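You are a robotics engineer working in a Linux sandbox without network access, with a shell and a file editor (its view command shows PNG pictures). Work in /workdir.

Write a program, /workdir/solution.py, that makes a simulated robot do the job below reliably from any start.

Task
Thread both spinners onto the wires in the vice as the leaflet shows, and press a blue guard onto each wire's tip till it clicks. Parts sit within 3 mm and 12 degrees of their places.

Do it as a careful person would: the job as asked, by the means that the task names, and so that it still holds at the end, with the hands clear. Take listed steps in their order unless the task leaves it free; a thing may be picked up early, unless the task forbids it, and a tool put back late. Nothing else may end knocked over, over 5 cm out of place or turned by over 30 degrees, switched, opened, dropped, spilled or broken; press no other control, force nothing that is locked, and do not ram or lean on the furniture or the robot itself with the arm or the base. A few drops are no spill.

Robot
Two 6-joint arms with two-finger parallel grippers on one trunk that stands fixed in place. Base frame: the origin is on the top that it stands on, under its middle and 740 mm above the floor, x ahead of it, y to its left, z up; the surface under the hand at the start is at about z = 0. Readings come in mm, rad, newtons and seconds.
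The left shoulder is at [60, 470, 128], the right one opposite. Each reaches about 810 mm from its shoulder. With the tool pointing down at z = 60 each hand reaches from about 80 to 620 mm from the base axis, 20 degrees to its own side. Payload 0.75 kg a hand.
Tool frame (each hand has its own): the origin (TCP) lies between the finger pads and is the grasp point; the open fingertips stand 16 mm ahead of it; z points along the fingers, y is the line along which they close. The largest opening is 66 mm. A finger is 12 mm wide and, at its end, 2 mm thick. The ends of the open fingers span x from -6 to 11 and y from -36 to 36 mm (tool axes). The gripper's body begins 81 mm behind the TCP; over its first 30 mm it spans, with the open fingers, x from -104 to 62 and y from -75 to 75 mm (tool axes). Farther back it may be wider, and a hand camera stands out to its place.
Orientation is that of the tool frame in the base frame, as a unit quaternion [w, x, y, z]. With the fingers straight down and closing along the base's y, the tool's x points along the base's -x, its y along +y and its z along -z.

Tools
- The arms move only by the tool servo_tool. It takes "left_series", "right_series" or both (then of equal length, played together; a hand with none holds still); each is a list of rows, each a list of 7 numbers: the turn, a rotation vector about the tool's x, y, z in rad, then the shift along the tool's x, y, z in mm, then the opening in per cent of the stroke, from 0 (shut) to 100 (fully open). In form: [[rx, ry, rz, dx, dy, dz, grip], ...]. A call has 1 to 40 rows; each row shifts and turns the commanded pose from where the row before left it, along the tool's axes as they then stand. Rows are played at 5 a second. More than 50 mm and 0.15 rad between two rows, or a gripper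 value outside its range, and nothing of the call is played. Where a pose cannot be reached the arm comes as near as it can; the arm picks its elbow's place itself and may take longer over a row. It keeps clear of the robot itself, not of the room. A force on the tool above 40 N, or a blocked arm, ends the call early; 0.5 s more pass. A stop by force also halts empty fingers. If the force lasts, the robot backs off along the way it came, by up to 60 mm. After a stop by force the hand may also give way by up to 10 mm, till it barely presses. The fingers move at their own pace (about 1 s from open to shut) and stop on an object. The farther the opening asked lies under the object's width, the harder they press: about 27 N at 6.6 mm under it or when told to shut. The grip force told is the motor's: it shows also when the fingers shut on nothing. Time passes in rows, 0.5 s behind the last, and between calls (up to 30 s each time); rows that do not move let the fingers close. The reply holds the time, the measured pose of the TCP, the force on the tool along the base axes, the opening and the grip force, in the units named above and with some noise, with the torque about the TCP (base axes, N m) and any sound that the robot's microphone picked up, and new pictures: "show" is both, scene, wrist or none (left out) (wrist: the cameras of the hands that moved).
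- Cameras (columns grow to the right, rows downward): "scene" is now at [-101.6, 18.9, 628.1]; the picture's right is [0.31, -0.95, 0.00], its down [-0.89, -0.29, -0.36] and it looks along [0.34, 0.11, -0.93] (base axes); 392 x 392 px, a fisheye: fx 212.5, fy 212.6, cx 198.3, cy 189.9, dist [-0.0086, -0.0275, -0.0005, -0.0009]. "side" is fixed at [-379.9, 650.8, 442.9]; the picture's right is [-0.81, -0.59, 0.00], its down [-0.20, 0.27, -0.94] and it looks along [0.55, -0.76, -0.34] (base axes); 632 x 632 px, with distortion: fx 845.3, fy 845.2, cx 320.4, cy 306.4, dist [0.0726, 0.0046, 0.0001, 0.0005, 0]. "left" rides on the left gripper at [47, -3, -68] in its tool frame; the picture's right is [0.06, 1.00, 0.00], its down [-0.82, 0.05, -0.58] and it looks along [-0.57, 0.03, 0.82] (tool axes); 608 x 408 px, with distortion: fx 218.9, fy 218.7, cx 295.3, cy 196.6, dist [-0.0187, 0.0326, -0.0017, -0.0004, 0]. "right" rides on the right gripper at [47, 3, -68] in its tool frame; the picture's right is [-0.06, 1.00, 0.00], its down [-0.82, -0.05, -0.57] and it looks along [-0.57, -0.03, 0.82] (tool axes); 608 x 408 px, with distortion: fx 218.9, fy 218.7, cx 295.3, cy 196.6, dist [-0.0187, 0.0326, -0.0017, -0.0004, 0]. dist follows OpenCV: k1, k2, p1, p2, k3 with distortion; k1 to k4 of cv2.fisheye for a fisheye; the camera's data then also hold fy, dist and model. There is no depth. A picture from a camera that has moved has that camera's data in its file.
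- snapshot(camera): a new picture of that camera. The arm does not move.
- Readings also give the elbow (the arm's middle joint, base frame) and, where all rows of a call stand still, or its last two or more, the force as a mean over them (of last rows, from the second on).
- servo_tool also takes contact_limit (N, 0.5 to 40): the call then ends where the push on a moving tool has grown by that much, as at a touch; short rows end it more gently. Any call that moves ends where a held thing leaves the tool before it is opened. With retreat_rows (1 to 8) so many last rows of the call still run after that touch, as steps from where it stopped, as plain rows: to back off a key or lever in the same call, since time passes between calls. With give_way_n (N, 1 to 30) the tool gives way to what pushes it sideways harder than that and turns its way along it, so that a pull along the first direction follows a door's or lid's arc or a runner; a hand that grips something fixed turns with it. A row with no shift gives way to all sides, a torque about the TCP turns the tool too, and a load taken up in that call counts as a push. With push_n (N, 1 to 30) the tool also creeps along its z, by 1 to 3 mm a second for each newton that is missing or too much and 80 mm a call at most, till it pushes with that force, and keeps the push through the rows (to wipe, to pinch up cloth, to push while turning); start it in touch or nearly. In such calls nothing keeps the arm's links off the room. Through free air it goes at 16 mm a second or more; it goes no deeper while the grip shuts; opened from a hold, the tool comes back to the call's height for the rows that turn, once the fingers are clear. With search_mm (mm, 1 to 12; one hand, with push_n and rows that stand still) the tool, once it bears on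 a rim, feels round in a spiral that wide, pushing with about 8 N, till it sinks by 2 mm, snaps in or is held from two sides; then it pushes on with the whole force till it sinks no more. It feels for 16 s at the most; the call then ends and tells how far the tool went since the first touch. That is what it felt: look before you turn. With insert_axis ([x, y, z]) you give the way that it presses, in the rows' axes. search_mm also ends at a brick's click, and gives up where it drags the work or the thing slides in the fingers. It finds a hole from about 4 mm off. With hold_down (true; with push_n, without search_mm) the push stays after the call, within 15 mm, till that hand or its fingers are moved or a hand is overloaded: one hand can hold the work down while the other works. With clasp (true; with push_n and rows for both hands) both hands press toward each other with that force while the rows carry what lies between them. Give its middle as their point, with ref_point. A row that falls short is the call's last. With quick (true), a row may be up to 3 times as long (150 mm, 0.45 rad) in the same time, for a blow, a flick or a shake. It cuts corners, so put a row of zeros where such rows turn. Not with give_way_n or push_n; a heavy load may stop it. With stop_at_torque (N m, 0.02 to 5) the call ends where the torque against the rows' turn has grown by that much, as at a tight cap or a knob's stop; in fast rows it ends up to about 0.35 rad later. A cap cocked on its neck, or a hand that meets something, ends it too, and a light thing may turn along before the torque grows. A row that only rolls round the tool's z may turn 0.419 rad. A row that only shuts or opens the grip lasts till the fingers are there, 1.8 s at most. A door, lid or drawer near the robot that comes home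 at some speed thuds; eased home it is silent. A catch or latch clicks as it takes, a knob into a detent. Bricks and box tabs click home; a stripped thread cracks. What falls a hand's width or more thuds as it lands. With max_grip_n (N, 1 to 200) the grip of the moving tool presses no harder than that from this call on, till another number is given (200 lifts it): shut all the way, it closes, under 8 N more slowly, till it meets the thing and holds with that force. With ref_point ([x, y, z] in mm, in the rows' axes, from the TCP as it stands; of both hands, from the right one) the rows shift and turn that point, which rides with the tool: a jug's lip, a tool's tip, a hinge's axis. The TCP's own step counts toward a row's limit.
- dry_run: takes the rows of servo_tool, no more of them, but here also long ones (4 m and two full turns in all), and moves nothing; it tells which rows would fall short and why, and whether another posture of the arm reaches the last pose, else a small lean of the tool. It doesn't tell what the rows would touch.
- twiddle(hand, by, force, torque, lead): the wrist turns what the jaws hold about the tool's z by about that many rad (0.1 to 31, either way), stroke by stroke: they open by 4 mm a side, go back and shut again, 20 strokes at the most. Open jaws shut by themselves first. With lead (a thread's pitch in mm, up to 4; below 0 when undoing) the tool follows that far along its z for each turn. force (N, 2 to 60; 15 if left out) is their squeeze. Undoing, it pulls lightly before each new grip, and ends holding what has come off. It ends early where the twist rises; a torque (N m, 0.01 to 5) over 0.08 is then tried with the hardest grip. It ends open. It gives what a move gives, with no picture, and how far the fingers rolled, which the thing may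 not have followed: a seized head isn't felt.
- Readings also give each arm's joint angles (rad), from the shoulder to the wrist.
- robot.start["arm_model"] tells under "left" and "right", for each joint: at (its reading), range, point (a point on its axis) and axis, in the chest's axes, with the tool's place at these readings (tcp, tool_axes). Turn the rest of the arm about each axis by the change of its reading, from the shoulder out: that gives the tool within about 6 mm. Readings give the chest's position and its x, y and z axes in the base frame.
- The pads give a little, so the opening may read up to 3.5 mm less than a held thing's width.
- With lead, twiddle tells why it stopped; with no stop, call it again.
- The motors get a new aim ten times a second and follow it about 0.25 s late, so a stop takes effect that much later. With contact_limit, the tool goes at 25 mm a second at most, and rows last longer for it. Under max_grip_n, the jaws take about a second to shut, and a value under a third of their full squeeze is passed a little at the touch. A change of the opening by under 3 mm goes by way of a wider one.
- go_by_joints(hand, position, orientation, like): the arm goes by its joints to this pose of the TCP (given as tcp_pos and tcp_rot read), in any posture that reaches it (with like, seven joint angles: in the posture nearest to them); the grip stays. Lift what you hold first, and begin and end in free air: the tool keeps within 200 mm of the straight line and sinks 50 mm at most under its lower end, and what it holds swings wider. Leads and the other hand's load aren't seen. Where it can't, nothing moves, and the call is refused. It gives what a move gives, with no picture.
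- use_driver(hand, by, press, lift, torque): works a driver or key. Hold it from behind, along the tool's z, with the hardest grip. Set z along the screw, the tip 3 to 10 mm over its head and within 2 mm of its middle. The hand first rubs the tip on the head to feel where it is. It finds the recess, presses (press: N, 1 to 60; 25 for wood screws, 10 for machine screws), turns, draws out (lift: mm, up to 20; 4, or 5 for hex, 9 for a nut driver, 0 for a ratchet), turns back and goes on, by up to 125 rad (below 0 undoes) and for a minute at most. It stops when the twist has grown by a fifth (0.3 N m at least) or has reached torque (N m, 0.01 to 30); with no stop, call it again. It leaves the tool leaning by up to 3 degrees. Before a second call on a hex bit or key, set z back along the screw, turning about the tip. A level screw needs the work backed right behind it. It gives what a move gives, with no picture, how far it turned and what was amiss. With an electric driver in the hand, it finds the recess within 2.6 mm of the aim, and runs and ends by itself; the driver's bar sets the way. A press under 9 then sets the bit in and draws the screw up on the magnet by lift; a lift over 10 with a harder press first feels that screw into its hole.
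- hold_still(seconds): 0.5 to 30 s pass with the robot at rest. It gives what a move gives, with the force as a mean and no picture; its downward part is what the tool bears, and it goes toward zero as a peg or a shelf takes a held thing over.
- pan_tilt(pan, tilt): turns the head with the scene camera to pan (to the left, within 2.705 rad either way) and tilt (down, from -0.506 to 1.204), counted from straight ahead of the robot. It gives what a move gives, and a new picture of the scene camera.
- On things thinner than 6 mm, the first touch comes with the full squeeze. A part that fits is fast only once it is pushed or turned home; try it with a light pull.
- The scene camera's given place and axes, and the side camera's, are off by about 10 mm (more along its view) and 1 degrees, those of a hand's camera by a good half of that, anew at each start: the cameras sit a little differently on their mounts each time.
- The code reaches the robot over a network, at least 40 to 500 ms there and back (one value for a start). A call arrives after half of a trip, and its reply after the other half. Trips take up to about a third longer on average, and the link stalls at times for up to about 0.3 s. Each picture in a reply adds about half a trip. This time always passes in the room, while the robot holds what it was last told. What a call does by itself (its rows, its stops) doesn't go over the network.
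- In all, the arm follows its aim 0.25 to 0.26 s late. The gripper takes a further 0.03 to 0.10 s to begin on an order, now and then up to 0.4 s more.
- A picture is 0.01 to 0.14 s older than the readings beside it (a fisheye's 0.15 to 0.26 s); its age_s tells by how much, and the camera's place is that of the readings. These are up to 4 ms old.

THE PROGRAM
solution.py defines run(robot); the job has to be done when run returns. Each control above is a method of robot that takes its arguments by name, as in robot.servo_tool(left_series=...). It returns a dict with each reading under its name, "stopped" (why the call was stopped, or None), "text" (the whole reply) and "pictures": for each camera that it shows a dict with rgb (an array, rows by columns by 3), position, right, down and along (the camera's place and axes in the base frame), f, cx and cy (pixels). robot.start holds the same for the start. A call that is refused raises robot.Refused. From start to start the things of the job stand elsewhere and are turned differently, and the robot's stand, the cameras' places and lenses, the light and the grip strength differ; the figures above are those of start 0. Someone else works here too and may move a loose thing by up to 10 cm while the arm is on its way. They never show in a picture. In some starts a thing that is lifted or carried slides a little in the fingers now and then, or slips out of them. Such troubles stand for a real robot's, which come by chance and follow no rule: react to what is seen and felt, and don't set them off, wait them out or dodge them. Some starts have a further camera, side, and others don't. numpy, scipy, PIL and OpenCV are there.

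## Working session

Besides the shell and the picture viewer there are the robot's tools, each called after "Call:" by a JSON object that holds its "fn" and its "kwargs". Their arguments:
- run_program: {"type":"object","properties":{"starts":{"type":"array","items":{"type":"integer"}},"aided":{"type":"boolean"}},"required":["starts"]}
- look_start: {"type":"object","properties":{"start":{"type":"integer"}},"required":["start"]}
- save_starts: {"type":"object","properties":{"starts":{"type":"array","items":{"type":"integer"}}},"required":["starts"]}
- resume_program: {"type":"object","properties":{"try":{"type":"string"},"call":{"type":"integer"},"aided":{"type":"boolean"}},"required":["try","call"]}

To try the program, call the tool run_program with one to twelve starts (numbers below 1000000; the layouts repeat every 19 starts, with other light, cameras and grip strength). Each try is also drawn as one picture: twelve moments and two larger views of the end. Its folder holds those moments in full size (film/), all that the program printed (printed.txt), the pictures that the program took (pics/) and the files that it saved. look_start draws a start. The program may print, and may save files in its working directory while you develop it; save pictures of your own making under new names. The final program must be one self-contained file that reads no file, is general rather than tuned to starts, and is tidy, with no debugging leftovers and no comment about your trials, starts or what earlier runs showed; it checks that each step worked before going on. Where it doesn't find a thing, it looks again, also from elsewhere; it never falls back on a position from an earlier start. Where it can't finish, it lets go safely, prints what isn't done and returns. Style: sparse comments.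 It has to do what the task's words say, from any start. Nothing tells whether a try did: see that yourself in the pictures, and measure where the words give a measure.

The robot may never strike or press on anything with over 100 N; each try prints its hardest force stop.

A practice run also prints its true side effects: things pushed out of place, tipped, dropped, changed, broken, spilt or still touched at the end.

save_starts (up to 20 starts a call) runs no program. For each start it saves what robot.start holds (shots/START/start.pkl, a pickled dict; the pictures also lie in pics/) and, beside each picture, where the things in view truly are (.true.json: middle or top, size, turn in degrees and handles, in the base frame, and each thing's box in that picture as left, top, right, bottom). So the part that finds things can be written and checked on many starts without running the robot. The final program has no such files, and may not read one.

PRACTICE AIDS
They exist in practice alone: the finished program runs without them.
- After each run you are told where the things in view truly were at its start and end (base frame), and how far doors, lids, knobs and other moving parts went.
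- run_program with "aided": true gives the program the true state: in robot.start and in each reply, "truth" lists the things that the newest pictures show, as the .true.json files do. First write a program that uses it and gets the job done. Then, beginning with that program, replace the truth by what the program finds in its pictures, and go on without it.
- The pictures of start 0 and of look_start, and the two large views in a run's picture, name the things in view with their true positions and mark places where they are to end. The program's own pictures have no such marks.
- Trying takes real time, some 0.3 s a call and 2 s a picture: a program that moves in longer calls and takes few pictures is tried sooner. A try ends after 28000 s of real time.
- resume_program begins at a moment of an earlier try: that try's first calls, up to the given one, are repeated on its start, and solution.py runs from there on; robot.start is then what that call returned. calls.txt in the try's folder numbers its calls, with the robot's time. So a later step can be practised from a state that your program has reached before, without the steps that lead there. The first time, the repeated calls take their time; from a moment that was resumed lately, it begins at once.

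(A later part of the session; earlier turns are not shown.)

```bash
cd /workdir; cat src/i_find.py src/j_plan.py
```

```text
def best_views(views, point, count):
    rated = sorted(((sight(view, point[None])[0], i) for i, view in enumerate(views)), reverse=True)
    return [views[i] for quality, i in rated[:count] if quality > 0.25 * rated[0][0] > 0]


def from_above(views, points, measure):
    """Mean over the views of something measured on their pictures of a level grid."""
    total, weight = 0, 0.15
    for view in views:
        shown = cv2.resize(sight(view, points[::3, ::3].reshape(-1, 3)).reshape(points[::3, ::3].shape[:2]), points.shape[1::-1])
        if shown.any():
            total, weight = total + shown * measure(np.log(sample(view.rgb, view.project(points)) + 12)), weight + shown
    return np.float32(total / weight + np.zeros(points.shape[:2]))


def find_leaflet(views):
    """The foot of the leaflet as u = a + b v."""
    u, v = np.mgrid[140:245:1.0, -200:170:2.0]
    rise = from_above(views, np.dstack([u, v, 0 * u + 2]), lambda c: np.clip(np.gradient(c[..., 0], axis=0), -0.06, 0.06))
    lines = np.mgrid[155:230:1.0, -0.07:0.071:0.005].reshape(2, -1).T
    score = sample(rise, np.dstack(np.broadcast_arrays(np.arange(u.shape[1]), lines @ [np.ones(u.shape[1]), v[0]] - 140))).mean(1)
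    return lines[np.argmax(score)] if score.max() > 0.012 else None


def oddness(colour):
    coarse = np.clip((colour - 2.4) * 78, 0, 255).astype(np.uint8)
    return np.sqrt(np.minimum(np.linalg.norm(np.float32(coarse) - cv2.medianBlur(coarse, 19), axis=-1) / 78, 0.6))


def spots(views, room, on_vice):
    """Places where something small lies, each with how plain it is and the best middle and heading for a blade."""
    cell, corner = 1.5, np.array([-260, -460])
    u, v = np.mgrid[corner[0]:230:cell, corner[1]:460:cell]
    points = np.dstack([u, v, 0 * u + (VICE_TOP + 7 if on_vice else 11)])
    odd = cv2.GaussianBlur(from_above(views, points, oddness) ** 2, (0, 0), 2)
    odd -= np.maximum(*(median_filter(odd, size) for size in ((1, 71), (71, 1))))
    for place in [*PEGS, *(p.T[:2, 3] for p in room.parts if p.T is not None)]:
        odd *= ramp(np.hypot(u - place[0], v - place[1]), 4, 9)
    peaks = (odd == cv2.dilate(odd, np.ones((9, 9)))) & (odd > 0.1)
    peaks &= (u < room.leaflet[0] + room.leaflet[1] * v - 7) | (abs(v + 12) > 245)
    peaks &= on_vice == (to_box(points[..., :2], *VICE) == 0)
    bars = np.mgrid[-15:16:3, -15:16:3, 0:np.pi:np.pi / 12].reshape(3, -1).T
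    along = np.linspace(-22, 22, 12)[:, None] * np.c_[np.cos(bars[:, 2]), np.sin(bars[:, 2])][:, None]
    for place, plain in sorted(zip(points[peaks], odd[peaks]), key=lambda peak: -peak[1])[:40]:
        if room.distance(place + 12 * EZ, fixed=True) > 4:
            cover = sample(odd, ((place[:2] + bars[:, None, :2] + along - corner) / cell)[..., ::-1])
            yield place, plain, bars[np.argmax(np.sqrt(np.maximum(cover, 0)).mean(1))] + [*place[:2], 0]


def award(claims, room, wanted):
    """Give each wanted part the best pose claimed for its name where no other part lies."""
    for _, name, T, views in sorted(claims, key=lambda claim: -claim[0]):
        part = next((p for p in wanted if p.name == name and p.T is None), None)
        rods = [rod for p in room.parts if p.T is not None for rod in p.rods()]
        if part and not (rods and to_rods(T[None, :3, 3], *map(np.array, zip(*rods)))[0] < 4):
            part.T, part.views, part.last_seen, part.inspected = T, views, T[:3, 3], False


def find_beads(views, room, wanted):
    beads, claims = [part for part in wanted if part.kind == 'bead' and part.T is None], []
    for u, v in PEGS:
        place = frame(p=[u, v, BEAD_Z])
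        near = best_views(views, place[:3, 3], 4)
        for part in {part.name: part for part in beads}.values():
            if near and part.takes(part.tint(near, place)):
                share = part.fit(near, place, [1, 1, 0.3, 0.01, 0.01, 0.01], (4, 3))[1]
                claims += [(share, part.name, place, near)] * int(share > 0.28)
    award(claims, room, beads)
    for part in beads:
        part.on_peg = part.T is not None


def find_parts(views, room, wanted):
    find_beads(views, room, wanted)
    kinds, claims = {part.name: part for part in wanted if part.T is None}.values(), []
    for place, plain, bar in [*spots(views, room, False), *spots(views, room, True)]:
        near = best_views(views, place, 4)
        colour = Part('white bead').tint(near, frame(p=place))
        for part in kinds:
            shape = part.shape
            middle, headings = (bar, bar[2:]) if shape.wings else (place, np.arange(4) * np.pi / 4)
            starts = [shape.resting(R, middle) for R in shape.attitudes(headings)]
            if near and (part.takes(colour) or part.takes(part.tint(near, starts[0]))):
                T, share = part.rest(near, starts, (7, 4, 3))
                if share > 0.33 and share + plain > 0.56 and part.matches(near, T):
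                    claims.append((share + min(plain, 0.25) + 0.2 * shape.wings, part.name, T, near))
    award(claims, room, wanted)


class Grasp:
    """A way to take a resting part. `axes` are the tool's in the part's frame, `held` the same once the fingers
    have squared it, with the part right way up for the wire."""

    def __init__(self, part, axes, held, gape):
        self.choice, T, shape = (axes, held, gape), part.T, part.shape
        R = T[:3, :3] @ axes
        self.width = np.ptp(shape.vertices @ held[:, 1] if abs(held[0, 1]) > 0.5 else shape.pieces[0] @ held[:, 1])
        self.opening = min(self.width + gape, OPEN)
        self.up = unit(EZ - R[2, 1] * R[:, 1])
        self.tool = frame(R, T[:3, 3] - R @ PINCH)
        tips = carry(self.tool, [(x, y * (self.opening + 3) / 2, FINGERTIP) for x in (-1.6, 8.3) for y in (-1, 0, 1)])
        self.short = max(0, *(floor_at(tip) + 1.5 - tip[2] for tip in tips))
        self.tool[:3, 3] += self.short * self.up
        self.grip = frame(held.T, carry(inverse(self.tool), T[:3, 3]) * [1, 0, 1])
        self.hover = (carry(T, shape.pieces[0]) @ self.up).max() - (tips @ self.up).min() - self.short + 3
        self.threads = abs(held[2, 1]) < 0.1
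        slant, lean = np.arctan2(R[2, 0], -R[2, 2]), np.arctan2(held[2, 0], -held[2, 2])
        squaring = np.arccos(min(abs(axes[:, 1] @ held[:, 1]), 1)) * shape.wings
        self.cost = ((slant - 0.2) ** 2 + 0.5 * (lean - 0.35) ** 2 * self.threads + 0.1 * self.short + 2 * abs(R[2, 1])
                     + 3 * squaring + 3 * (self.width > 30) + 0.3 * (14 - gape)
                     + sum(ramp(np.trace(R.T @ failed), 2, 3) for failed in part.failed_grasps))

    def at(self, height):
        return frame(p=height * self.up) @ self.tool


def grasps(part):
    shape, R = part.shape, part.T[:3, :3]
    level = np.arctan2(R[2, 1], R[2, 0]) if not shape.wings and abs(R[2, 2]) < 0.99 else 0
    choices = []
    for heading in level + np.arange(0, 360, 90 if shape.wings else 15) * DEG:
        for lean in np.arange(-144, 145, 8) * DEG:
            held = tool_axes(heading, lean)
            by_hub = shape.wings and abs(held[1, 1]) > 0.5
            for held in [held, rot(EX * np.pi / 2) @ held][:1 + by_hub]:
                for flip in (0, np.pi)[:2 - shape.polar]:
                    for roll in (0, -0.2, 0.2, -0.4, 0.4)[:5 if by_hub else 1]:
                        axes = rot((EX if shape.wings else rot(EZ * level)[:, 1]) * (flip + roll)) @ held
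                        if R[2] @ axes[:, 2] < -0.72 and abs(R[2] @ axes[:, 1]) < (0.45 if shape.wings else 0.14):
                            choices.append((axes, held))
    if not shape.wings and abs(R[2, 2]) < 0.99:
        for heading in np.arctan2(R[1, 2], R[0, 2]) + np.arange(90, 450, 15 if part.kind == 'bead' else 180) * DEG:
            choices += [(R.T @ tool_axes(heading, lean),) * 2 for lean in np.arange(-40, 41, 10) * DEG]
    found = [Grasp(part, axes, held, gape) for axes, held in choices for gape in (14, 8)]
    return sorted((grasp for grasp in found if grasp.short < 4.5), key=lambda grasp: grasp.cost)


def strain(postures):
    """A cost for coming near the joints' limits."""
    return (ramp(np.minimum(postures - LOW, HIGH - postures), 0.3, 0) ** 2).sum(-1).max()


def pick_cost(hand, part, grasp):
    postures = []
    for height in (0, 5, grasp.hover, grasp.hover + 18, grasp.hover + 40):
        postures.append(hand.posture(grasp.at(height)))
        if postures[-1] is None:
            return np.inf
    bare = hand.clearance(postures, grasp.opening, [part], alone=True, pad=-3)
    if bare[0] < 0.3 or bare[1:].min() < 2:
        return np.inf
    free = hand.clearance(postures, grasp.opening, [part], alone=True)
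    tight = 2 * ramp(free[1], 6, 2) + 2 * ramp(free[2:].min(), 14, 2) ** 2 + 0.6 * max(-free.min(), 0)
    return grasp.cost + strain(np.array(postures)) + tight


def thread_ways(hand, part, grip, width, wire):
    """Ways to bring a held part down a wire, as (cost, the part's axes, height of its middle when it is let go)."""
    shape, ways = part.shape, []
    # With the camera too far below the fingers, it would not see the kit.
    if abs(grip[1, 2]) > 0.55 or np.arctan2(grip[0, 2], -grip[2, 2]) < -0.75:
        return ways
    grip = squared(grip, shape.half)
    seat = wire.seat(part) + {'guard': -2, 'blade': 1}.get(part.kind, 4)
    heights = np.r_[wire.tip[2] + shape.half + np.array([35, 4]), np.linspace(wire.tip[2] - shape.half - 6, seat, 12)]
    if part.kind == 'guard' or seat > heights[2]:
        heights = np.r_[heights[:2], seat]
    bulk = hand_balls(width)
    bulk = bulk[bulk[:, 1] == 0]
    for yaw in np.arange(90, 450, 180 if shape.wings else 15) * DEG:
        postures = []
        for z in heights:
            tool = wire.at(z, rot(EZ * yaw)) @ inverse(grip)
            q = hand.posture(tool)
            if q is None or (to_rods(carry(tool, bulk[:, :3]), *map(np.array, zip(*wire.rods()))) - bulk[:, 3]).min() < 8:
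                break
            postures.append(q)
        if len(postures) >= 3:
            free = hand.clearance(postures, width + 10, [wire, part, *wire.stack], alone=True)
            count = int(np.argmin(np.r_[free, 0] > 6))
            if count == len(heights) or count >= 3 and not shape.wings:
                fall = heights[count - 1] - seat
                cost = strain(np.array(postures[:count])) + ramp(free[:count].min(), 25, 6) ** 2 + (fall / 60) ** 2
                ways.append((cost, rot(EZ * yaw), heights[count - 1]))
    return sorted(ways, key=lambda way: way[0])


def choose(hands, part, wire):
    """The cheapest hand and grasp that take the part from where it lies onto the wire (with no wire: anywhere)."""
    best, onward = (np.inf, None, None), {}
    for grasp in grasps(part):
        for hand in hands:
            key = hand, tuple(np.round(grasp.choice[1][2], 2)), grasp.width > 30
            if grasp.cost + onward.get(key, 0) >= best[0] or wire and not grasp.threads:
                continue
            cost = pick_cost(hand, part, grasp)
            if wire and cost < best[0] and key not in onward:
                ways = thread_ways(hand, part, grasp.grip, grasp.width, wire)
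                onward[key] = ways[0][0] if ways else np.inf
            if cost + onward.get(key, 0) < best[0]:
                best = cost + onward.get(key, 0), hand, grasp
    return best[1:]
```

```bash
cd /workdir; cat src/k_job.py src/l_run.py; cat dev/x4.py dev/x3.py dev/spy.py dev/build.sh
```

```text
class Job:
    def __init__(self, robot):
        self.robot, self.rng = robot, np.random.default_rng(0)
        self.steps = [[Part(name) for name in step] for step in LEAFLET]
        self.parts = [part for step in self.steps for part in step]
        self.room, self.hands = None, []

    def prepare(self):
        """Find the kit, calibrate both hands on it and take stock of the parts."""
        for pan, tilt in ((0, 1.15), (-0.3, 1.0), (0.3, 1.0), (0, 0.85)):
            base = find_kit(self.robot.pan_tilt(pan=pan, tilt=tilt)['pictures']['scene'])
            if base is not None:
                break
        else:
            raise Trouble('the board with the vice is not in sight')
        self.room = Room(base, self.parts)
        self.hands = [Hand(self.robot, name, self.room) for name in ('right', 'left')]
        self.hands[0].other, self.hands[1].other = self.hands[::-1]
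        for hand in self.hands:
            hand.park()
        for hand in self.hands:
            if not any(calibrate(hand, shift) for shift in (0, 40, -40)):
                raise Trouble('the %s camera cannot make out the kit' % hand.name)
        bases = [nudge(hand.root, hand.errors[:6]) @ frame(p=-hand.shoulder) for hand in self.hands]
        self.room.base = nudge(bases[0], gap(bases[1], bases[0]) / 2)
        views = []
        for _ in range(3):
            views += self.look_over(np.array([20, 0, 0]), [200, 385], 18)
            leaflet = find_leaflet(views)
            if leaflet is not None:
                self.room.leaflet = leaflet - [2, 0]
            self.identify(views, anew=True)
            if all(part.T is not None for part in self.parts):
                break

    def look_over(self, middle, extent, most):
        u, v = np.mgrid[-1:1:17j, -1:1:33j].reshape(2, -1)
        points = np.array([[*p, floor_at(p) + 8] for p in middle[:2] + np.c_[u, v] * extent])
        points = points[(points[:, 0] > -250) & (points[:, 0] < 225) & (abs(points[:, 1]) < 450)]
        return survey(self.hands, points, self.rng, most)

    def identify(self, views, anew):
        """Find the missing parts, or all loose ones anew, since one may have been taken for another."""
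        for part in self.parts:
            if anew and not any(part in wire.stack for wire in self.room.wires):
                part.T, part.on_peg = None, False
        find_parts(views, self.room, [part for part in self.parts if part.T is None])
        note('found', [(p.name, None if p.T is None else p.T[:3, 3].round()) for p in self.parts if p.T is None or p.views and p.views[0] in views])

    def search(self, part):
        """Look for a part where it was last, then farther afield."""
        for middle, extent, most, anew in ((part.last_seen, [120, 120], 6, False), (np.zeros(3), [230, 440], 22, True)):
            self.identify(self.look_over(middle, extent, most), anew)
            if part.T is not None:
                return
        raise Trouble('the %s is nowhere to be seen' % part.name)

    def close_ups(self, point, slope, distance, count, views=()):
        """Pictures of a point from different sides, taken one at a time by whichever hand is nearer."""
        eyes = [view.eye for view in views]
        for _ in range(count):
            for hand in sorted(self.hands, key=lambda hand: np.linalg.norm(hand.pose()[:3, 3] - point)):
                q = hand.vantage(point, slope, distance, eyes)
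                if q is not None:
                    hand.opening = OPEN
                    view = hand.travel(q, show=True)
                    eyes.append(view.eye)
                    yield view
                    break

    def inspect(self, part, views):
        """Make sure how a loose part rests, from close pictures."""
        before = part.T
        plain = views and upright(before) and part.kind not in ('bead', 'blade') and part.colour != 'silver'
        views = [*views, *self.close_ups(before[:3, 3], 0.6, 150, 0 if plain else 3 - len(views), views)]
        part.T, share = part.examine(views)
        part.views, part.inspected = views + part.views, True
        note('inspect', part.name, share, gap(part.T, before))
        if share < 0.25:
            part.lose('is no longer where it was')
        return plain and upright(part.T) and before[2, 2] * part.T[2, 2] > 0

    def plan(self, part, wire):
        """A hand and a grasp that suit the wire, or else at least serve to move the part."""
        hand, grasp = choose(self.hands, part, wire)
        if hand is None and not part.inspected:
            self.inspect(part, [])
            hand, grasp = choose(self.hands, part, wire)
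        if hand is None:
            hand, grasp = choose(self.hands, part, None)
        if hand is None:
            part.lose('cannot be taken as it lies')
        note('PICK', part.name, hand.name, 'lean', np.degrees(np.arctan2(grasp.choice[1][2, 0], -grasp.choice[1][2, 2])), 'cost', grasp.cost, grasp.opening, grasp.short, grasp.threads)
        return hand, grasp

    def hover(self, hand, grasp):
        hand.other.park()
        hand.opening = grasp.opening
        return hand.travel(hand.reachable(grasp.at(grasp.hover + 40)), show=True)

    def take(self, hand, part, grasp, view):
        """Come down round a resting part and shut the fingers on it; gives its pose in the tool frame."""
        seen = part.recheck(view, 2)
        for _ in range(4):
            part.T = seen
            grasp = Grasp(part, *grasp.choice)
            hand.approach(view.slack @ grasp.at(grasp.hover), grasp.up, min(1.2, (grasp.opening - grasp.width) / 9))
            view = hand.snap()
            seen = part.recheck(view, 1.5)
            miss = (seen - part.T + grasp.tool - view.tool)[:3, 3]
            if across(miss, grasp.up) < 1.8:
                break
        else:
            raise Trouble('the fingers did not come over the %s' % part.name)
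        hand.glide((miss @ grasp.up) * grasp.up, wait=1)
        note('down', miss, gap(inverse(view.slack) @ hand.pose(), grasp.tool))
        hand.grip(0)
        note('shut', hand.width, grasp.width, gap(inverse(view.slack) @ hand.pose(), grasp.tool))
        if not -4 < hand.width - grasp.width < 1.5:
            hand.grip(grasp.opening)
            part.lose('was not caught by the fingers')
        return frame(grasp.grip[:3, :3], carry(inverse(hand.pose()) @ view.slack, seen[:3, 3]) * [1, 0, 1])

    def pick(self, part, wire):
        """Lift the part in the way that suits the wire; gives the hand that holds it."""
        hand, grasp = self.plan(part, wire)
        try:
            view = self.hover(hand, grasp)
            if not (part.on_peg or part.inspected):
                before = part.T
                part.recheck(view, 2)
                if self.inspect(part, [view]):
                    part.T = before
                else:
                    hand, grasp = self.plan(part, wire)
                    view = self.hover(hand, grasp)
            part.grip = part.taken = self.take(hand, part, grasp, view)
        except Trouble:
            part.failed_grasps.append(grasp.tool[:3, :3])
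            raise
        part.lay = (grasp.tool @ part.grip)[:3, :3]
        part.T, part.on_peg, part.inspected, hand.load = None, False, False, part
        hand.glide(grasp.up * 14, 3)
        hand.glide(grasp.up * (grasp.hover + 16), 10)
        return hand

    def sink(self, hand, part, distance, step):
        reply = hand.glide(-distance * EZ, step, show=True)
        note('  force', reply[hand.name + '_wrist_force'])
        return part.in_hand(hand.look(reply['pictures'][hand.name]))

    def enter(self, hand, part, wire, R):
        """Bring the held part's hole over the tip and a little way onto the wire; gives its pose."""
        half, tip = part.shape.half, wire.tip[2]
        view = hand.travel(hand.reachable(wire.at(tip + half + 35, R) @ inverse(squared(part.grip, half))), show=True)
        part.in_hand(view)
        for attempt in range(7):
            hand.approach(view.slack @ wire.at(tip + half + 5.5, R) @ inverse(squared(part.grip, half)), EZ, 0.6)
            view = hand.snap()
            miss = carry(part.in_hand(view), -half * EZ) - wire.tip
            note('over tip', miss)
            if across(miss) < 0.8 + 0.15 * attempt:
                break
        else:
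            raise Trouble('the %s did not come over the tip' % part.name)
        for depth in (miss[2] + 6, 4):
            T = self.sink(hand, part, max(depth, 2), 2)
            miss = carry(T, -half * EZ) - wire.tip
            note('entered', miss)
            if across(miss) > 2.5:
                break
            if miss[2] < -2.5:
                return T
        raise Trouble('the %s missed the wire' % part.name)

    def lower(self, hand, part, wire, T, low):
        for _ in range(3):
            if T[2, 3] - low > 2.5:
                T = self.sink(hand, part, T[2, 3] - low, 5)
                note('low', T[:3, 3] - wire.at(low)[:3, 3])
                if across(T[:3, 3] - wire.tip) > 3.5:
                    raise Trouble('the %s is beside the wire' % part.name)
        if T[2, 3] > wire.tip[2]:
            raise Trouble('the %s sticks at the tip' % part.name)

    def press(self, hand, part):
        for _ in range(20):
            if self.room.clicked():
                return
            reply = hand.glide(-2.5 * EZ, 1.3)
            note('PRESS', hand.pose(hand.goal)[:3, 3] - hand.pose()[:3, 3], carry(hand.pose(), part.grip[:3, 3]), reply[hand.name + '_wrist_force'], hand.width)
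            if reply[hand.name + '_wrist_force'][2] > 26 and not self.room.clicked():
                break
        raise Trouble('the %s did not click' % part.name)

    def let_go(self, hand, part, wire, push=0.0):
        hand.grip(min(hand.width + 14, OPEN), push)
        hand.load, part.T, part.grip, part.last_seen = None, None, None, wire.tip
        hand.rise(wire.tip[2] + 45)

    def thread(self, hand, part, wire, R, low):
        self.room.sounds.clear()
        T = self.enter(hand, part, wire, R)
        if part.kind == 'guard':
            self.press(hand, part)
        else:
            self.lower(hand, part, wire, T, low)
        self.let_go(hand, part, wire, 0.4 * (part.kind == 'guard'))

    def on_wire(self, part, wire, least=0.4):
        """The part's pose if close pictures show it in its place on the wire, else None."""
        seat = wire.seat(part)
        for view in self.close_ups(wire.at(seat)[:3, 3], 0.7, 165, 3):
            yaws = np.arange(0, 180, 18) * DEG if part.shape.wings else [0]
            T, share, _ = max((part.fit([view], wire.at(seat, rot(EZ * yaw)), [0.7, 0.7, 1.5, 0.05, 0.05, 0.2], (6, 4, 3))
                               for yaw in yaws), key=lambda found: found[1])
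            note('on wire', part.name, share, T[:3, 3] - wire.at(seat)[:3, 3], np.degrees(heading_of(T)), part.takes(part.tint([view], T)))
            if share > least and np.linalg.norm(T[:3, 3] - wire.at(seat)[:3, 3]) < 3.5:
                return wire.at(seat, rot(EZ * heading_of(T)))
        return None

    def straighten(self, part, wire):
        """Turn a blade on its wire till it lies along the vice."""
        for _ in range(4):
            part.T = self.on_wire(part, wire, 0.3)
            if part.T is None:
                raise Trouble('the %s does not show on its wire' % part.name)
            if abs(askew(part.T)) < 7 * DEG:
                return
            with self.retrying():
                turn, (hand, grasp) = -askew(part.T), choose(self.hands, part, None)
                if hand is None:
                    part.lose('cannot be reached on its wire')
                view = self.hover(hand, grasp)
                self.take(hand, part, grasp, view)
                axis, held = view.slack @ wire.at(0), hand.pose()
                postures = [hand.reachable(axis @ frame(rot(EZ * t)) @ inverse(axis) @ held) for t in np.linspace(0, turn, 9)]
                hand.play([q + sag(q) for q in postures], wait=1)
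                self.let_go(hand, part, wire)
        raise Trouble('the %s does not lie along the vice' % part.name)

    def set_down(self, hand, part):
        """Lay the held part on a free patch, upright if the grip allows it."""
        options = []
        for u, v in np.mgrid[-140:150:18, -280:281:20].reshape(2, -1).T:
            patch = np.array([[u + a, v + b, 0.0] for a in (-35, 0, 35) for b in (-35, 0, 35)])
            if len({floor_at(p) for p in patch}) == 1 and floor_at(patch[4]) < VICE_TOP:
                room = self.room.distance(patch + (floor_at(patch[4]) + 12) * EZ).min()
                options.append((np.hypot(u - 55, v) / 200 + ramp(room, 12, 0) * 3 + self.rng.uniform(0, 0.3), patch[4]))
        lays = [(np.eye(3), 1.5)] * int(part.grip[2, 2] < -0.6)
        if part.shape.polar and part.lay[2, 2] < -0.8:
            lays += [(part.lay @ rot(part.grip[1, :3] * turn), 3) for turn in (1.3, -1.3)]
        for R, gap_below in lays + [(part.lay, height) for height in (1.5, 4, 8, 14)]:
            for _, place in sorted(options, key=lambda option: option[0])[:25]:
                for yaw in self.rng.permutation(12) * np.pi / 6:
                    T = part.shape.resting(rot(EZ * yaw) @ R, place)
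                    tools = [frame(p=(gap_below + height) * EZ) @ T @ inverse(part.grip) for height in (0, 12, 30, 48)]
                    postures = [hand.posture(tool) for tool in tools]
                    if all(q is not None for q in postures) and np.all(
                            hand.clearance(postures, min(hand.width + 12, OPEN), alone=True) > [-1, 8, 10, 12]):
                        note('SET DOWN', part.name, T[:3, 3], T[2, 2])
                        view = hand.travel(postures[3], show=True)
                        hand.approach(view.slack @ tools[1], EZ, 2)
                        hand.glide((carry(view.slack, tools[0][:3, 3]) - hand.pose()[:3, 3]) * EZ - EZ, 3, wait=1)
                        hand.grip(min(hand.width + 12, OPEN))
                        hand.load, part.grip, part.T, part.views, part.last_seen = None, None, T, [], T[:3, 3]
                        return hand.rise(70)
        raise Trouble('there is no free place for the %s' % part.name)

    def recover(self):
        """After a trouble: note what has left the fingers, and lift the hands clear."""
        for hand in self.hands:
            with suppress(Trouble):
                place = hand.pose()[:3, 3]
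                if hand.opening == 0:
                    hand.play([], wait=3)
                if hand.load and hand.width < 3:
                    hand.load.grip, hand.load.last_seen, hand.load = None, place, None
                if hand.opening == 0 and not hand.load:
                    hand.grip(min(hand.width + 24, OPEN))
                hand.rise(245 if min(across(place - wire.tip) for wire in self.room.wires) < 40 and place[2] > 60 else 75)

    @contextmanager
    def retrying(self):
        try:
            yield
        except (Trouble, self.robot.Refused) as trouble:
            print('Trying again:', trouble)
            note('TROUBLE', trouble)
            self.recover()

    def fit_on(self, part, wire):
        misses, least = 0, 0.4
        for _ in range(16):
            with self.retrying():
                hand = next((hand for hand in self.hands if hand.load is part), None)
                if hand is None and part.T is None and across(part.last_seen - wire.tip) < 30:
                    part.T = self.on_wire(part, wire, least)
                    part.inspected = part.T is not None
                    if part.inspected and (part.kind != 'guard' or self.room.clicked()):
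                        return wire.stack.append(part)
                if hand is None and part.T is None:
                    least = 0.28
                    self.search(part)
                if hand is None:
                    hand, misses, least = self.pick(part, wire), 0, 0.4
                if misses:
                    part.in_hand(hand.snap(), knocked=True)
                ways = thread_ways(hand, part, part.grip, hand.width, wire)
                if ways and misses < 3:
                    misses += 1
                    self.thread(hand, part, wire, *ways[0 if misses < 3 else len(ways) // 2][1:])
                else:
                    self.set_down(hand, part)
        raise Trouble('the %s could not be put on the %s wire' % (part.name, wire.name))

    def work(self):
        self.prepare()
        for step in self.steps:
            for part, wire in zip(step, self.room.wires):
                self.fit_on(part, wire)
                if part.shape.wings and abs(askew(part.T)) > 7 * DEG:
                    self.straighten(part, wire)
        for wire in self.room.wires:
            self.straighten(next(part for part in wire.stack if part.shape.wings), wire)

    def withdraw(self):
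        """Put down whatever is still held and take the hands away."""
        for hand in self.hands:
            for _ in range(3):
                with self.retrying():
                    if hand.load:
                        self.set_down(hand, hand.load)
                    hand.park()

    def missing(self):
        done = [part for wire in (self.room.wires if self.room else []) for part in wire.stack]
        return ['%s on the %s wire' % (part.name, name) for step in self.steps for part, name in zip(step, WIRES) if part not in done]


def run(robot):
    job = Job(robot)
    try:
        job.work()
        print('Both spinners are threaded and their guards have clicked home.')
    except (Trouble, robot.Refused) as trouble:
        print('Stopped: %s. Not done: %s.' % (trouble, ', '.join(job.missing()) or 'the last check of the blades'))
    finally:
        job.withdraw()


class GiveUp(Exception):
    pass


def inject(robot):
    rng = np.random.default_rng(int(abs(sum(robot.start['right_tcp_pos'])) * 10))
    drops = set(rng.choice(17, 2, replace=False).tolist()); moves = set(rng.choice(17, 1).tolist()); done = set(); fails = [0]
    pick, thread, press, straighten, search = Job.pick, Job.thread, Job.press, Job.straighten, Job.search

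    def my_thread(job, hand, part, wire, R, low):
        i = job.parts.index(part)
        if i in drops:
            drops.remove(i)
            goal = hand.reachable(wire.at(wire.tip[2] + part.shape.half + 35, R) @ inverse(squared(part.grip, part.shape.half)))
            way = hand.route(hand.aim - sag(hand.aim), goal, 18, 300)
            if way is not None:
                path = stride(way); k = int(rng.integers(1, len(path)))
                hand.play([q + sag(q) for q in path[1:k + 1]]); hand.opening = hand.width + 8; hand.play([], wait=2); hand.opening = 0; hand.play([], wait=2)
                note('INJECT drop', part.name, hand.pose()[:3, 3]); raise Trouble('dropped the %s' % part.name)
        if i in moves:
            moves.remove(i); note('INJECT set_down', part.name); return job.set_down(hand, part)
        if part.shape.wings and part not in done:
            done.add(part)
            for a in rng.permutation([-1.2, -0.6, -0.3, 0.3, 0.6, 1.2]):
                R2 = rot(EZ * a) @ R; qs = [hand.posture(wire.at(z, R2) @ inverse(part.grip)) for z in (low, wire.tip[2], wire.tip[2] + 42)]
                if all(q is not None for q in qs) and hand.clearance(qs, hand.width + 10, [wire, part, *wire.stack], alone=True).min() > 6:
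                    note('INJECT askew', part.name, np.degrees(a)); R = R2; break
        return thread(job, hand, part, wire, R, low)

    def my_press(job, hand, part):
        if 'press' not in done and rng.random() < 0.6:
            done.add('press'); note('INJECT no press'); return
        return press(job, hand, part)

    def my_straighten(job, part, wire):
        if not job.missing() or rng.random() < 0.5:
            note('STRAIGHTEN', part.name); return straighten(job, part, wire)

    def my_search(job, part):
        if fails[0] >= 3: raise GiveUp(part.name)
        try: search(job, part); fails[0] = 0
        except Trouble: fails[0] += 1; raise
    Job.thread, Job.press, Job.straighten, Job.search = my_thread, my_press, my_straighten, my_search


plain_run = run


def run(robot):
    import traceback
    try:
        spy = Spy(robot); inject(spy); plain_run(spy)
        note('END')
    except Exception:
        note('CRASH', traceback.format_exc())
        print(traceback.format_exc()[-300:])


plain_run = run


def run(robot):
    import traceback
    try:
        plain_run(Spy(robot))
        note('END')
    except Exception:
        note('CRASH', traceback.format_exc())
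        print(traceback.format_exc()[-600:])


import os, pickle, time
NOTES = open('notes.txt', 'w')
SPY = []


def note(*a):
    f = lambda x: np.array2string(np.asarray(x), precision=2, suppress_small=True, separator=' ', max_line_width=200) if isinstance(x, np.ndarray) else '%.2f' % x if isinstance(x, (float, np.floating)) else '[' + ' '.join(map(f, x)) + ']' if isinstance(x, (list, tuple)) else str(x)
    NOTES.write('%d t%.0f ' % (SPY[0].n - 1, SPY[0].t) + ' '.join(map(f, a)).replace('  ', ' ').replace('  ', ' ') + '\n'); NOTES.flush()


def keep(**kw):
    pickle.dump(dict(kw, n=SPY[0].n - 1), SPY[0].extra); SPY[0].extra.flush()


class Spy:
    def __init__(self, robot):
        self.robot, self.Refused, self.start = robot, robot.Refused, robot.start
        self.file = open('log.pkl', 'wb'); self.extra = open('extra.pkl', 'wb'); self.n = 0; self.t = 0; SPY.append(self)
        self.keep('start', {}, robot.start)

    def keep(self, name, kw, r):
        r = dict(r); pics = {}; self.t = r.get('t', self.t)
        for c, p in r.get('pictures', {}).items():
            pics[c] = dict(p, rgb=None, sum=int(np.asarray(p['rgb'], np.int64).sum()))
        r['pictures'] = pics
        pickle.dump(dict(r, name=name, kw=kw, n=self.n), self.file); self.file.flush(); self.n += 1
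        if r.get('stopped') or 'heard' in r.get('text', ''): note('!!', r.get('stopped'), [l for l in r['text'].split('\n') if 'heard' in l])

    def __getattr__(self, name):
        def call(**kw):
            r = getattr(self.robot, name)(**kw); self.keep(name, kw, r); return r
        return call
#!/bin/bash
# build.sh [extra dev files...]: solution.py = src/* + extras
cd /workdir; cat src/*.py "$@" > solution.py; python3 -m py_compile solution.py
```

```bash
cd /workdir
cat dev/h.py dev/logs.py dev/ed.py dev/mkbeads.py dev/be.py dev/be2.py dev/be3.py dev/rv.py dev/st.py; ls runs; ls runs/021* | head -30
```

```text
import sys,glob,os,pickle,time
sys.path.insert(0,'/workdir/dev')
from logs import *
for f in sorted(glob.glob('/workdir/src/*.py')): exec(compile(open(f).read(),f,'exec'),globals())
note=lambda *a:None; keep=lambda **k:None
np.set_printoptions(precision=2,suppress=True,linewidth=170)
CS=(3,4,8,9,12,13,14,16)
def kit0(L):
    X0=[t['centre'][0] for t in L[0]['truth'] if t['name']=='white bead'][0]; return frame(p=[X0-23,-51,0])
def crop(im,c,r):
    im=cv2.copyMakeBorder(im,2*r,2*r,2*r,2*r,0); x,y=np.clip(np.round(c).astype(int),-r,np.array(im.shape[1::-1])-3*r)+2*r; return im[y-r:y+r,x-r:x+r]
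def views(): return pickle.load(open('/workdir/data/views.pkl','rb'))
def mkview(d):
    v=View(pic(d['pic']),d['T'])
    for side in (-1,1):
        for P in finger(side,d['w']): v.paint(v.hidden,carry(v.T@inverse(d['M']),P),2)
    return v
def aim(v,p,half=16,n=128,up=None):
    """perspective-free patch looking at p, z up"""
    z=unit(p-v.eye); x=unit(np.cross(z,EZ if up is None else up)); y=np.cross(z,x); g=np.linspace(-half,half,n)
    uv=v.project(p+g[None,:,None]*x+g[:,None,None]*y).astype(np.float32)
    return np.clip(cv2.remap(v.rgb,uv,None,cv2.INTER_CUBIC),0,255).astype(np.uint8)
import pickle,glob,os,cv2,numpy as np
def load(d,rgb=True):
    """replies of a try, with the pictures filled in from pics/"""
    d=d if '/' in d else '/workdir/runs/'+d
    out=[];f=open(d+'/log.pkl','rb')
    while True:
        try: out.append(pickle.load(f))
        except EOFError: break
    if rgb:
        idx=d+'/index.pkl'
        if os.path.exists(idx): ix=pickle.load(open(idx,'rb'))
        else:
            ix={int(cv2.imread(p).astype(np.int64).sum()):os.path.basename(p) for p in glob.glob(d+'/pics/*.png')}; pickle.dump(ix,open(idx,'wb'))
        for r in out:
            for c,p in r.get('pictures',{}).items():
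                p['file']=d+'/pics/'+ix[p['sum']] if p['sum'] in ix else None
    return out
def pic(p): return dict(p,rgb=cv2.imread(p['file'])[:,:,::-1].copy())
def mont(ims,cols,sc=1,out='/workdir/v/a.png',labels=None):
    ims=[cv2.resize(np.ascontiguousarray(i[:,:,::-1]) if i.ndim==3 else cv2.cvtColor(i,cv2.COLOR_GRAY2BGR),None,fx=sc,fy=sc,interpolation=cv2.INTER_CUBIC if sc>=1 else cv2.INTER_AREA) if sc!=1 else (np.ascontiguousarray(i[:,:,::-1]) if i.ndim==3 else cv2.cvtColor(i,cv2.COLOR_GRAY2BGR)) for i in ims]
    for i,l in zip(ims,labels or []): cv2.putText(i,str(l),(3,12),0,.42,(255,255,255),1)
    H=max(i.shape[0] for i in ims); W=max(i.shape[1] for i in ims)
    ims=[cv2.copyMakeBorder(i,0,H-i.shape[0],0,W-i.shape[1],0) for i in ims]
    while len(ims)%cols: ims.append(ims[0]*0)
    cv2.imwrite(out,np.vstack([np.hstack(ims[i:i+cols]) for i in range(0,len(ims),cols)]))
def first(r): return pic(list(r['pictures'].values())[0])
def sub(f,a,b):
    f='/workdir/src/'+f if '/' not in f else f
    s=open(f).read(); assert s.count(a)==1,(f,s.count(a),a); open(f,'w').write(s.replace(a,b))
"""data/beads.pkl: close views of loose beads with truth"""
from dev.ti import *
out=[]
for run in sorted(r for r in os.listdir('runs') if int(r[:3])>=18 and os.path.exists('runs/%s/notes.txt'%r)):
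    lines=open('runs/%s/notes.txt'%run).read().split('\n'); L=None
    for i,l in enumerate(lines):
        m=re.match(r'(\d+) t\d+ inspect (\w+ bead) (\S+)',l)
        if m:
            if L is None: L,D=looks(run); K=inverse(kit0(L))
            n=int(m.group(1)); tr=[t for t in truths(L,K,n-3,n+1) if t['name']==m.group(2) and t['p'][2]<60 and abs(t['p'][2]-22)>1.5]
            if not tr: continue
            ms=[k for k in sorted(D) if k<=n][-3:]
            out.append(dict(run=run,n=n,name=m.group(2),truth=tr[0],views=[{k:D[j][k] for k in('pic','T','tool','width','matched')} for j in ms]))
pickle.dump(out,open('data/beads.pkl','wb')); print(len(out))
ims=[];lab=[]
for d in out[::1][:32]:
    for w in d['views']:
        v=mk(w); im=aim(v,d['truth']['p'],11,112,EZ if abs(unit(v.eye-d['truth']['p'])[2])<.97 else EX).astype(float); ims.append((255*np.clip(im/np.percentile(im,99),0,1)**.6).astype(np.uint8)); lab.append('%s t%d'%(d['run'][-3:],d['truth']['tilt']))
mont(ims,12,labels=lab)
"""per-view features of bead attitudes"""
from dev.ti import *
AX=[(0,0)]+[(t,a) for t,n in ((20,8),(38,16),(54,24),(67,24),(79,24)) for a in np.arange(n)*360/n]+[(90,a) for a in np.arange(12)*15]
RS=[rot(EZ*a*DEG)@rot(EY*t*DEG) for t,a in AX]
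RINGS=[(2.7,5),(3.3,5),(4.0,5),(1.7,3.5)]
def feats(p,v,T0):
    out=[]
    def sil(T,reach): 
        return Edges(v,*outline(v,carry(T,p.shape.pieces[0]),1.0),p.cue,reach)
    ball=lathe([(np.sqrt(6.3**2-z*z),z) for z in np.linspace(-6,6,11)]); T=T0
    for reach in (6,3):
        e=Edges(v,*outline(v,ball+T[:3,3],1.0),p.cue,reach)
        if e.count<20: return None
        step,_,m=settle([e],[e.motion(T[:3,3])],gap(T0,T),np.diag(np.array([2,2,2,1e-3,1e-3,1e-3])**-2.),narrowing(reach)); T=nudge(T,step)
    c=T[:3,3]
    for R in RS:
        T=frame(R,c); e=sil(T,3)
        step,_,m=settle([e],[e.motion(c)],np.zeros(6),np.diag(np.array([1,1,1,1e-3,1e-3,1e-3])**-2.),[1.5,1,.7,.5]); T=nudge(T,step)
        ray=unit(v.eye-c); end=np.sign(ray@R[:,2]); facing=unit(v.eye-carry(T,end*5*EZ))@R[:,2]*end; row=[m.mean(),facing]
        circle=lathe([(1,0)],20)@R.T
        for r,z in RINGS:
            g=Edges(v,carry(T,end*z*EZ)+r*circle,np.cross(circle,end*R[:,2]),any_step,1.5)
            row.append((g.strength*np.exp(-.5*(g.offset/.6)**2)).max(1).mean() if g.count else 0)
        out.append(row)
    return np.array(out)
def one(d):
    p=Part(d['name']); return [feats(p,mk(w),frame(p=d['truth']['p'])) for w in d['views']]
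if __name__=='__main__':
    from multiprocessing import Pool
    cv2.setNumThreads(1); B=pickle.load(open('data/beads.pkl','rb')); B=[d for d in B if not(d['run'].endswith('103') and d['n']>300)]; t0=time.time()
    F=Pool(2).map(one,B); pickle.dump((B,F),open('data/beadf.pkl','wb')); print(len(B),time.time()-t0)
from dev.be import *
B,F=pickle.load(open('data/beadf.pkl','rb')); A=np.array([R[:,2] for R in RS]); tl=np.array([t for t,a in AX])
def score(f,w,ws=1):
    s=0
    for x in f:
        if x is None: continue
        s=s+ws*x[:,0]
        for k in range(4):
            vis=ramp(x[:,1],*((0.55,0.8) if k==3 else (0.25,0.55))); base=(x[:,2+k]*vis).sum()/vis.sum(); s=s+w[k]*vis*(x[:,2+k]-base)
    return s
for ws,w in ((1,(0,0,0,0)),(0,(1,0,0,0)),(0,(0,1,0,0)),(0,(0,0,1,0)),(0,(0,0,0,1)),(0,(1,1,1,1)),(1,(.3,.3,.3,.3)),(1,(.15,.15,.15,.15)),(1,(.5,0,.3,.5))):
    out=[]
    for d,f in zip(B,F):
        s=score(f,w,ws); t=d['truth']['tilt']; t=min(t,180-t); i=np.argmax(s); out.append(abs(tl[i]-t))
    print(ws,w,'bad',sum(o>22 for o in out),out)
for d,f in zip(B,F):
    s=score(f,(.3,.3,.3,.3)); i=np.argmax(s); far=abs(A@A[i])<np.cos(35*DEG); j=np.argmax(s-9*~far); print(d['run'][-3:],d['n'],d['name'],'true',d['truth']['tilt'],d['truth']['yaw'],'est',AX[i],'2nd',AX[j],'margin %.2f'%(s[i]-s[j]))
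from dev.be import *
B,F=pickle.load(open('data/beadf.pkl','rb')); A=np.array([R[:,2] for R in RS]); tl=np.array([t for t,a in AX])
def patch(p,v,T0):
    ball=lathe([(np.sqrt(6.3**2-z*z),z) for z in np.linspace(-6,6,11)]); T=T0
    for reach in (6,3):
        e=Edges(v,*outline(v,ball+T[:3,3],1.0),p.cue,reach)
        if e.count<20: return None
        step,_,m=settle([e],[e.motion(T[:3,3])],gap(T0,T),np.diag(np.array([2,2,2,1e-3,1e-3,1e-3])**-2.),narrowing(reach)); T=nudge(T,step)
    c=T[:3,3]; z=unit(v.eye-c); x=unit(np.cross(z,EX+.3*EY)); y=np.cross(z,x); g=np.arange(-32,33)*.25
    return np.log(sample(v.rgb,v.project(c+g[None,:,None]*x+g[:,None,None]*y))+12),np.array([x,y,z])
P=[[patch(Part(d['name']),mk(w),frame(p=d['truth']['p'])) for w in d['views']] for d in B]
pickle.dump(P,open('data/beadp.pkl','wb'))
g=np.arange(-32,33)*.25; rr=np.hypot(g[None],g[:,None]); ims=[];lab=[]
for d,ps in zip(B,P):
    for q in ps:
        q=q or ps[-1]
        L=q[0].mean(-1).astype(np.float32); m=(rr<5.3).astype(np.float32)
        Lm=np.where(m>0,L,-9).astype(np.float32); k=cv2.getStructuringElement(cv2.MORPH_ELLIPSE,(17,17))
        dil=cv2.dilate(Lm,k); clo=cv2.erode(np.where(m>0,dil,9).astype(np.float32),k); top=(clo-L)*m
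        a=np.exp(q[0])-12; ims+= [(255*np.clip(a/np.percentile(a,99),0,1)**.6).astype(np.uint8)]; lab.append('t%d'%d['truth']['tilt']); ims.append(np.repeat((255*np.clip(top/max(top.max(),.1),0,1)).astype(np.uint8)[...,None],3,2)); lab.append('')
mont(ims,18,1.15,labels=lab)
from dev.h import *
def looks(run):
    """views of a job run: dict call number -> View"""
    L=load(run); f=open('/workdir/runs/'+run+'/extra.pkl','rb'); by={p['sum']:(r,p) for r in L for p in r.get('pictures',{}).values()}; out={}
    while True:
        try: d=pickle.load(f)
        except EOFError: break
        if 'sum' in d and d['sum'] in by: r,p=by[d['sum']]; out[r['n']]=dict(d,pic=p,reply=r)
    return L,out
def mk(d):
    v=View(pic(d['pic']),d['T']); v.tool=d['tool']; v.matched=0
    for side in (-1,1):
        for P in finger(side,d['width']): v.paint(v.hidden,carry(v.tool,P),2)
    return v
def draw(v,part,T,im,M=None,col=(255,0,255)):
    for piece in part.shape.pieces:
        P=outline(v,carry(T,piece),1.0)[0]
        for x,y in (M(v.project(P)) if M else v.project(P)):
            if 0<=x<im.shape[1]-1 and 0<=y<im.shape[0]-1: im[int(round(y)),int(round(x))]=col
if __name__=='__main__':
    L,D=looks(sys.argv[1]); ns=[int(a) for a in sys.argv[4:]]
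    mont([pic(D[n]['pic'])['rgb'] for n in ns],int(sys.argv[2]),float(sys.argv[3]),labels=ns)
from dev.h import *
def state(name):
    d=pickle.load(open('/workdir/data/state/%s.pkl'%name,'rb')); job=Job(None)
    for p,s in zip(job.parts,d['parts']): vars(p).update(s)
    job.room=Room(d['base'],job.parts); job.room.leaflet=d['leaflet']
    for w,s in zip(job.room.wires,d['stacks']): w.stack=[job.parts[i] for i in s]
    for s in d['hands']:
        h=Hand.__new__(Hand); vars(h).update(s); h.room=job.room; h.rng=np.random.default_rng(1); h.load=None if s['load'] is None else job.parts[s['load']]; job.hands.append(h)
    job.hands[0].other,job.hands[1].other=job.hands[::-1]
    return job,d['goal']
def worst(h,q):
    ce,ra=h.balls(q); d=h.room.distance(ce)-ra-3*(ra>15); i=np.argmin(d[0]); return 'ball%d/%d r%d at %s d%.1f'%(i,len(ra),ra[i],ce[0,i].round(),d[0,i])
if __name__=='__main__':
  for name in sys.argv[1:]:
    job,(hn,goal,start)=state(name); h=[h for h in job.hands if h.name==hn][0]
    print(name,'load',h.load and h.load.name,'opening',h.opening,h.width)
    for lab,q in (('start',start),('goal',goal)):
        print(' ',lab,q,h.pose(q)[:3,3],h.pose(q)[:3,2],h.clearance(q),worst(h,q))
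        for H in (h.pose(q)[2,3]+50,250):
            a=h.lifted(q,H); path=stride([q,a],.35); c=h.clearance(path); print('    lifted',h.pose(a)[:3,3],c.round(0),worst(h,path[np.argmin(c)]))
002_start1
003_start1
004_start1
005_start1
005_start20
006_start1
007_start12
007_start13
007_start14
007_start3
007_start8
008_start12
008_start13
008_start14
008_start16
008_start3
008_start4
008_start8
008_start9
009_start0
009_start3
009_start4
009_start6
010_start1
010_start12
010_start13
010_start14
010_start16
010_start18
010_start2
010_start5
010_start8
010_start9
011_start0
011_start1
012_start0
012_start5
013_start1
013_start2
013_start3
013_start5
014_start2
014_start5
015_start3
015_start5
016_start3
016_start5
017_start5
018_start38
018_start41
018_start42
018_start44
018_start46
018_start47
018_start51
018_start52
019_start58
019_start64
019_start67
019_start68
019_start69
019_start70
019_start72
019_start73
019_start74
019_start75
021_start100
021_start102
021_start103
021_start105
021_start108
021_start113
021_start96
021_start97
runs/021_start100:
calls.txt
extra.pkl
film
film.png
index.pkl
log.pkl
notes.txt
pics
printed.txt
solution.py

runs/021_start102:
calls.txt
extra.pkl
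film
film.png
index.pkl
log.pkl
notes.txt
pics
printed.txt
solution.py

runs/021_start103:
calls.txt
extra.pkl
film
film.png
index.pkl
```

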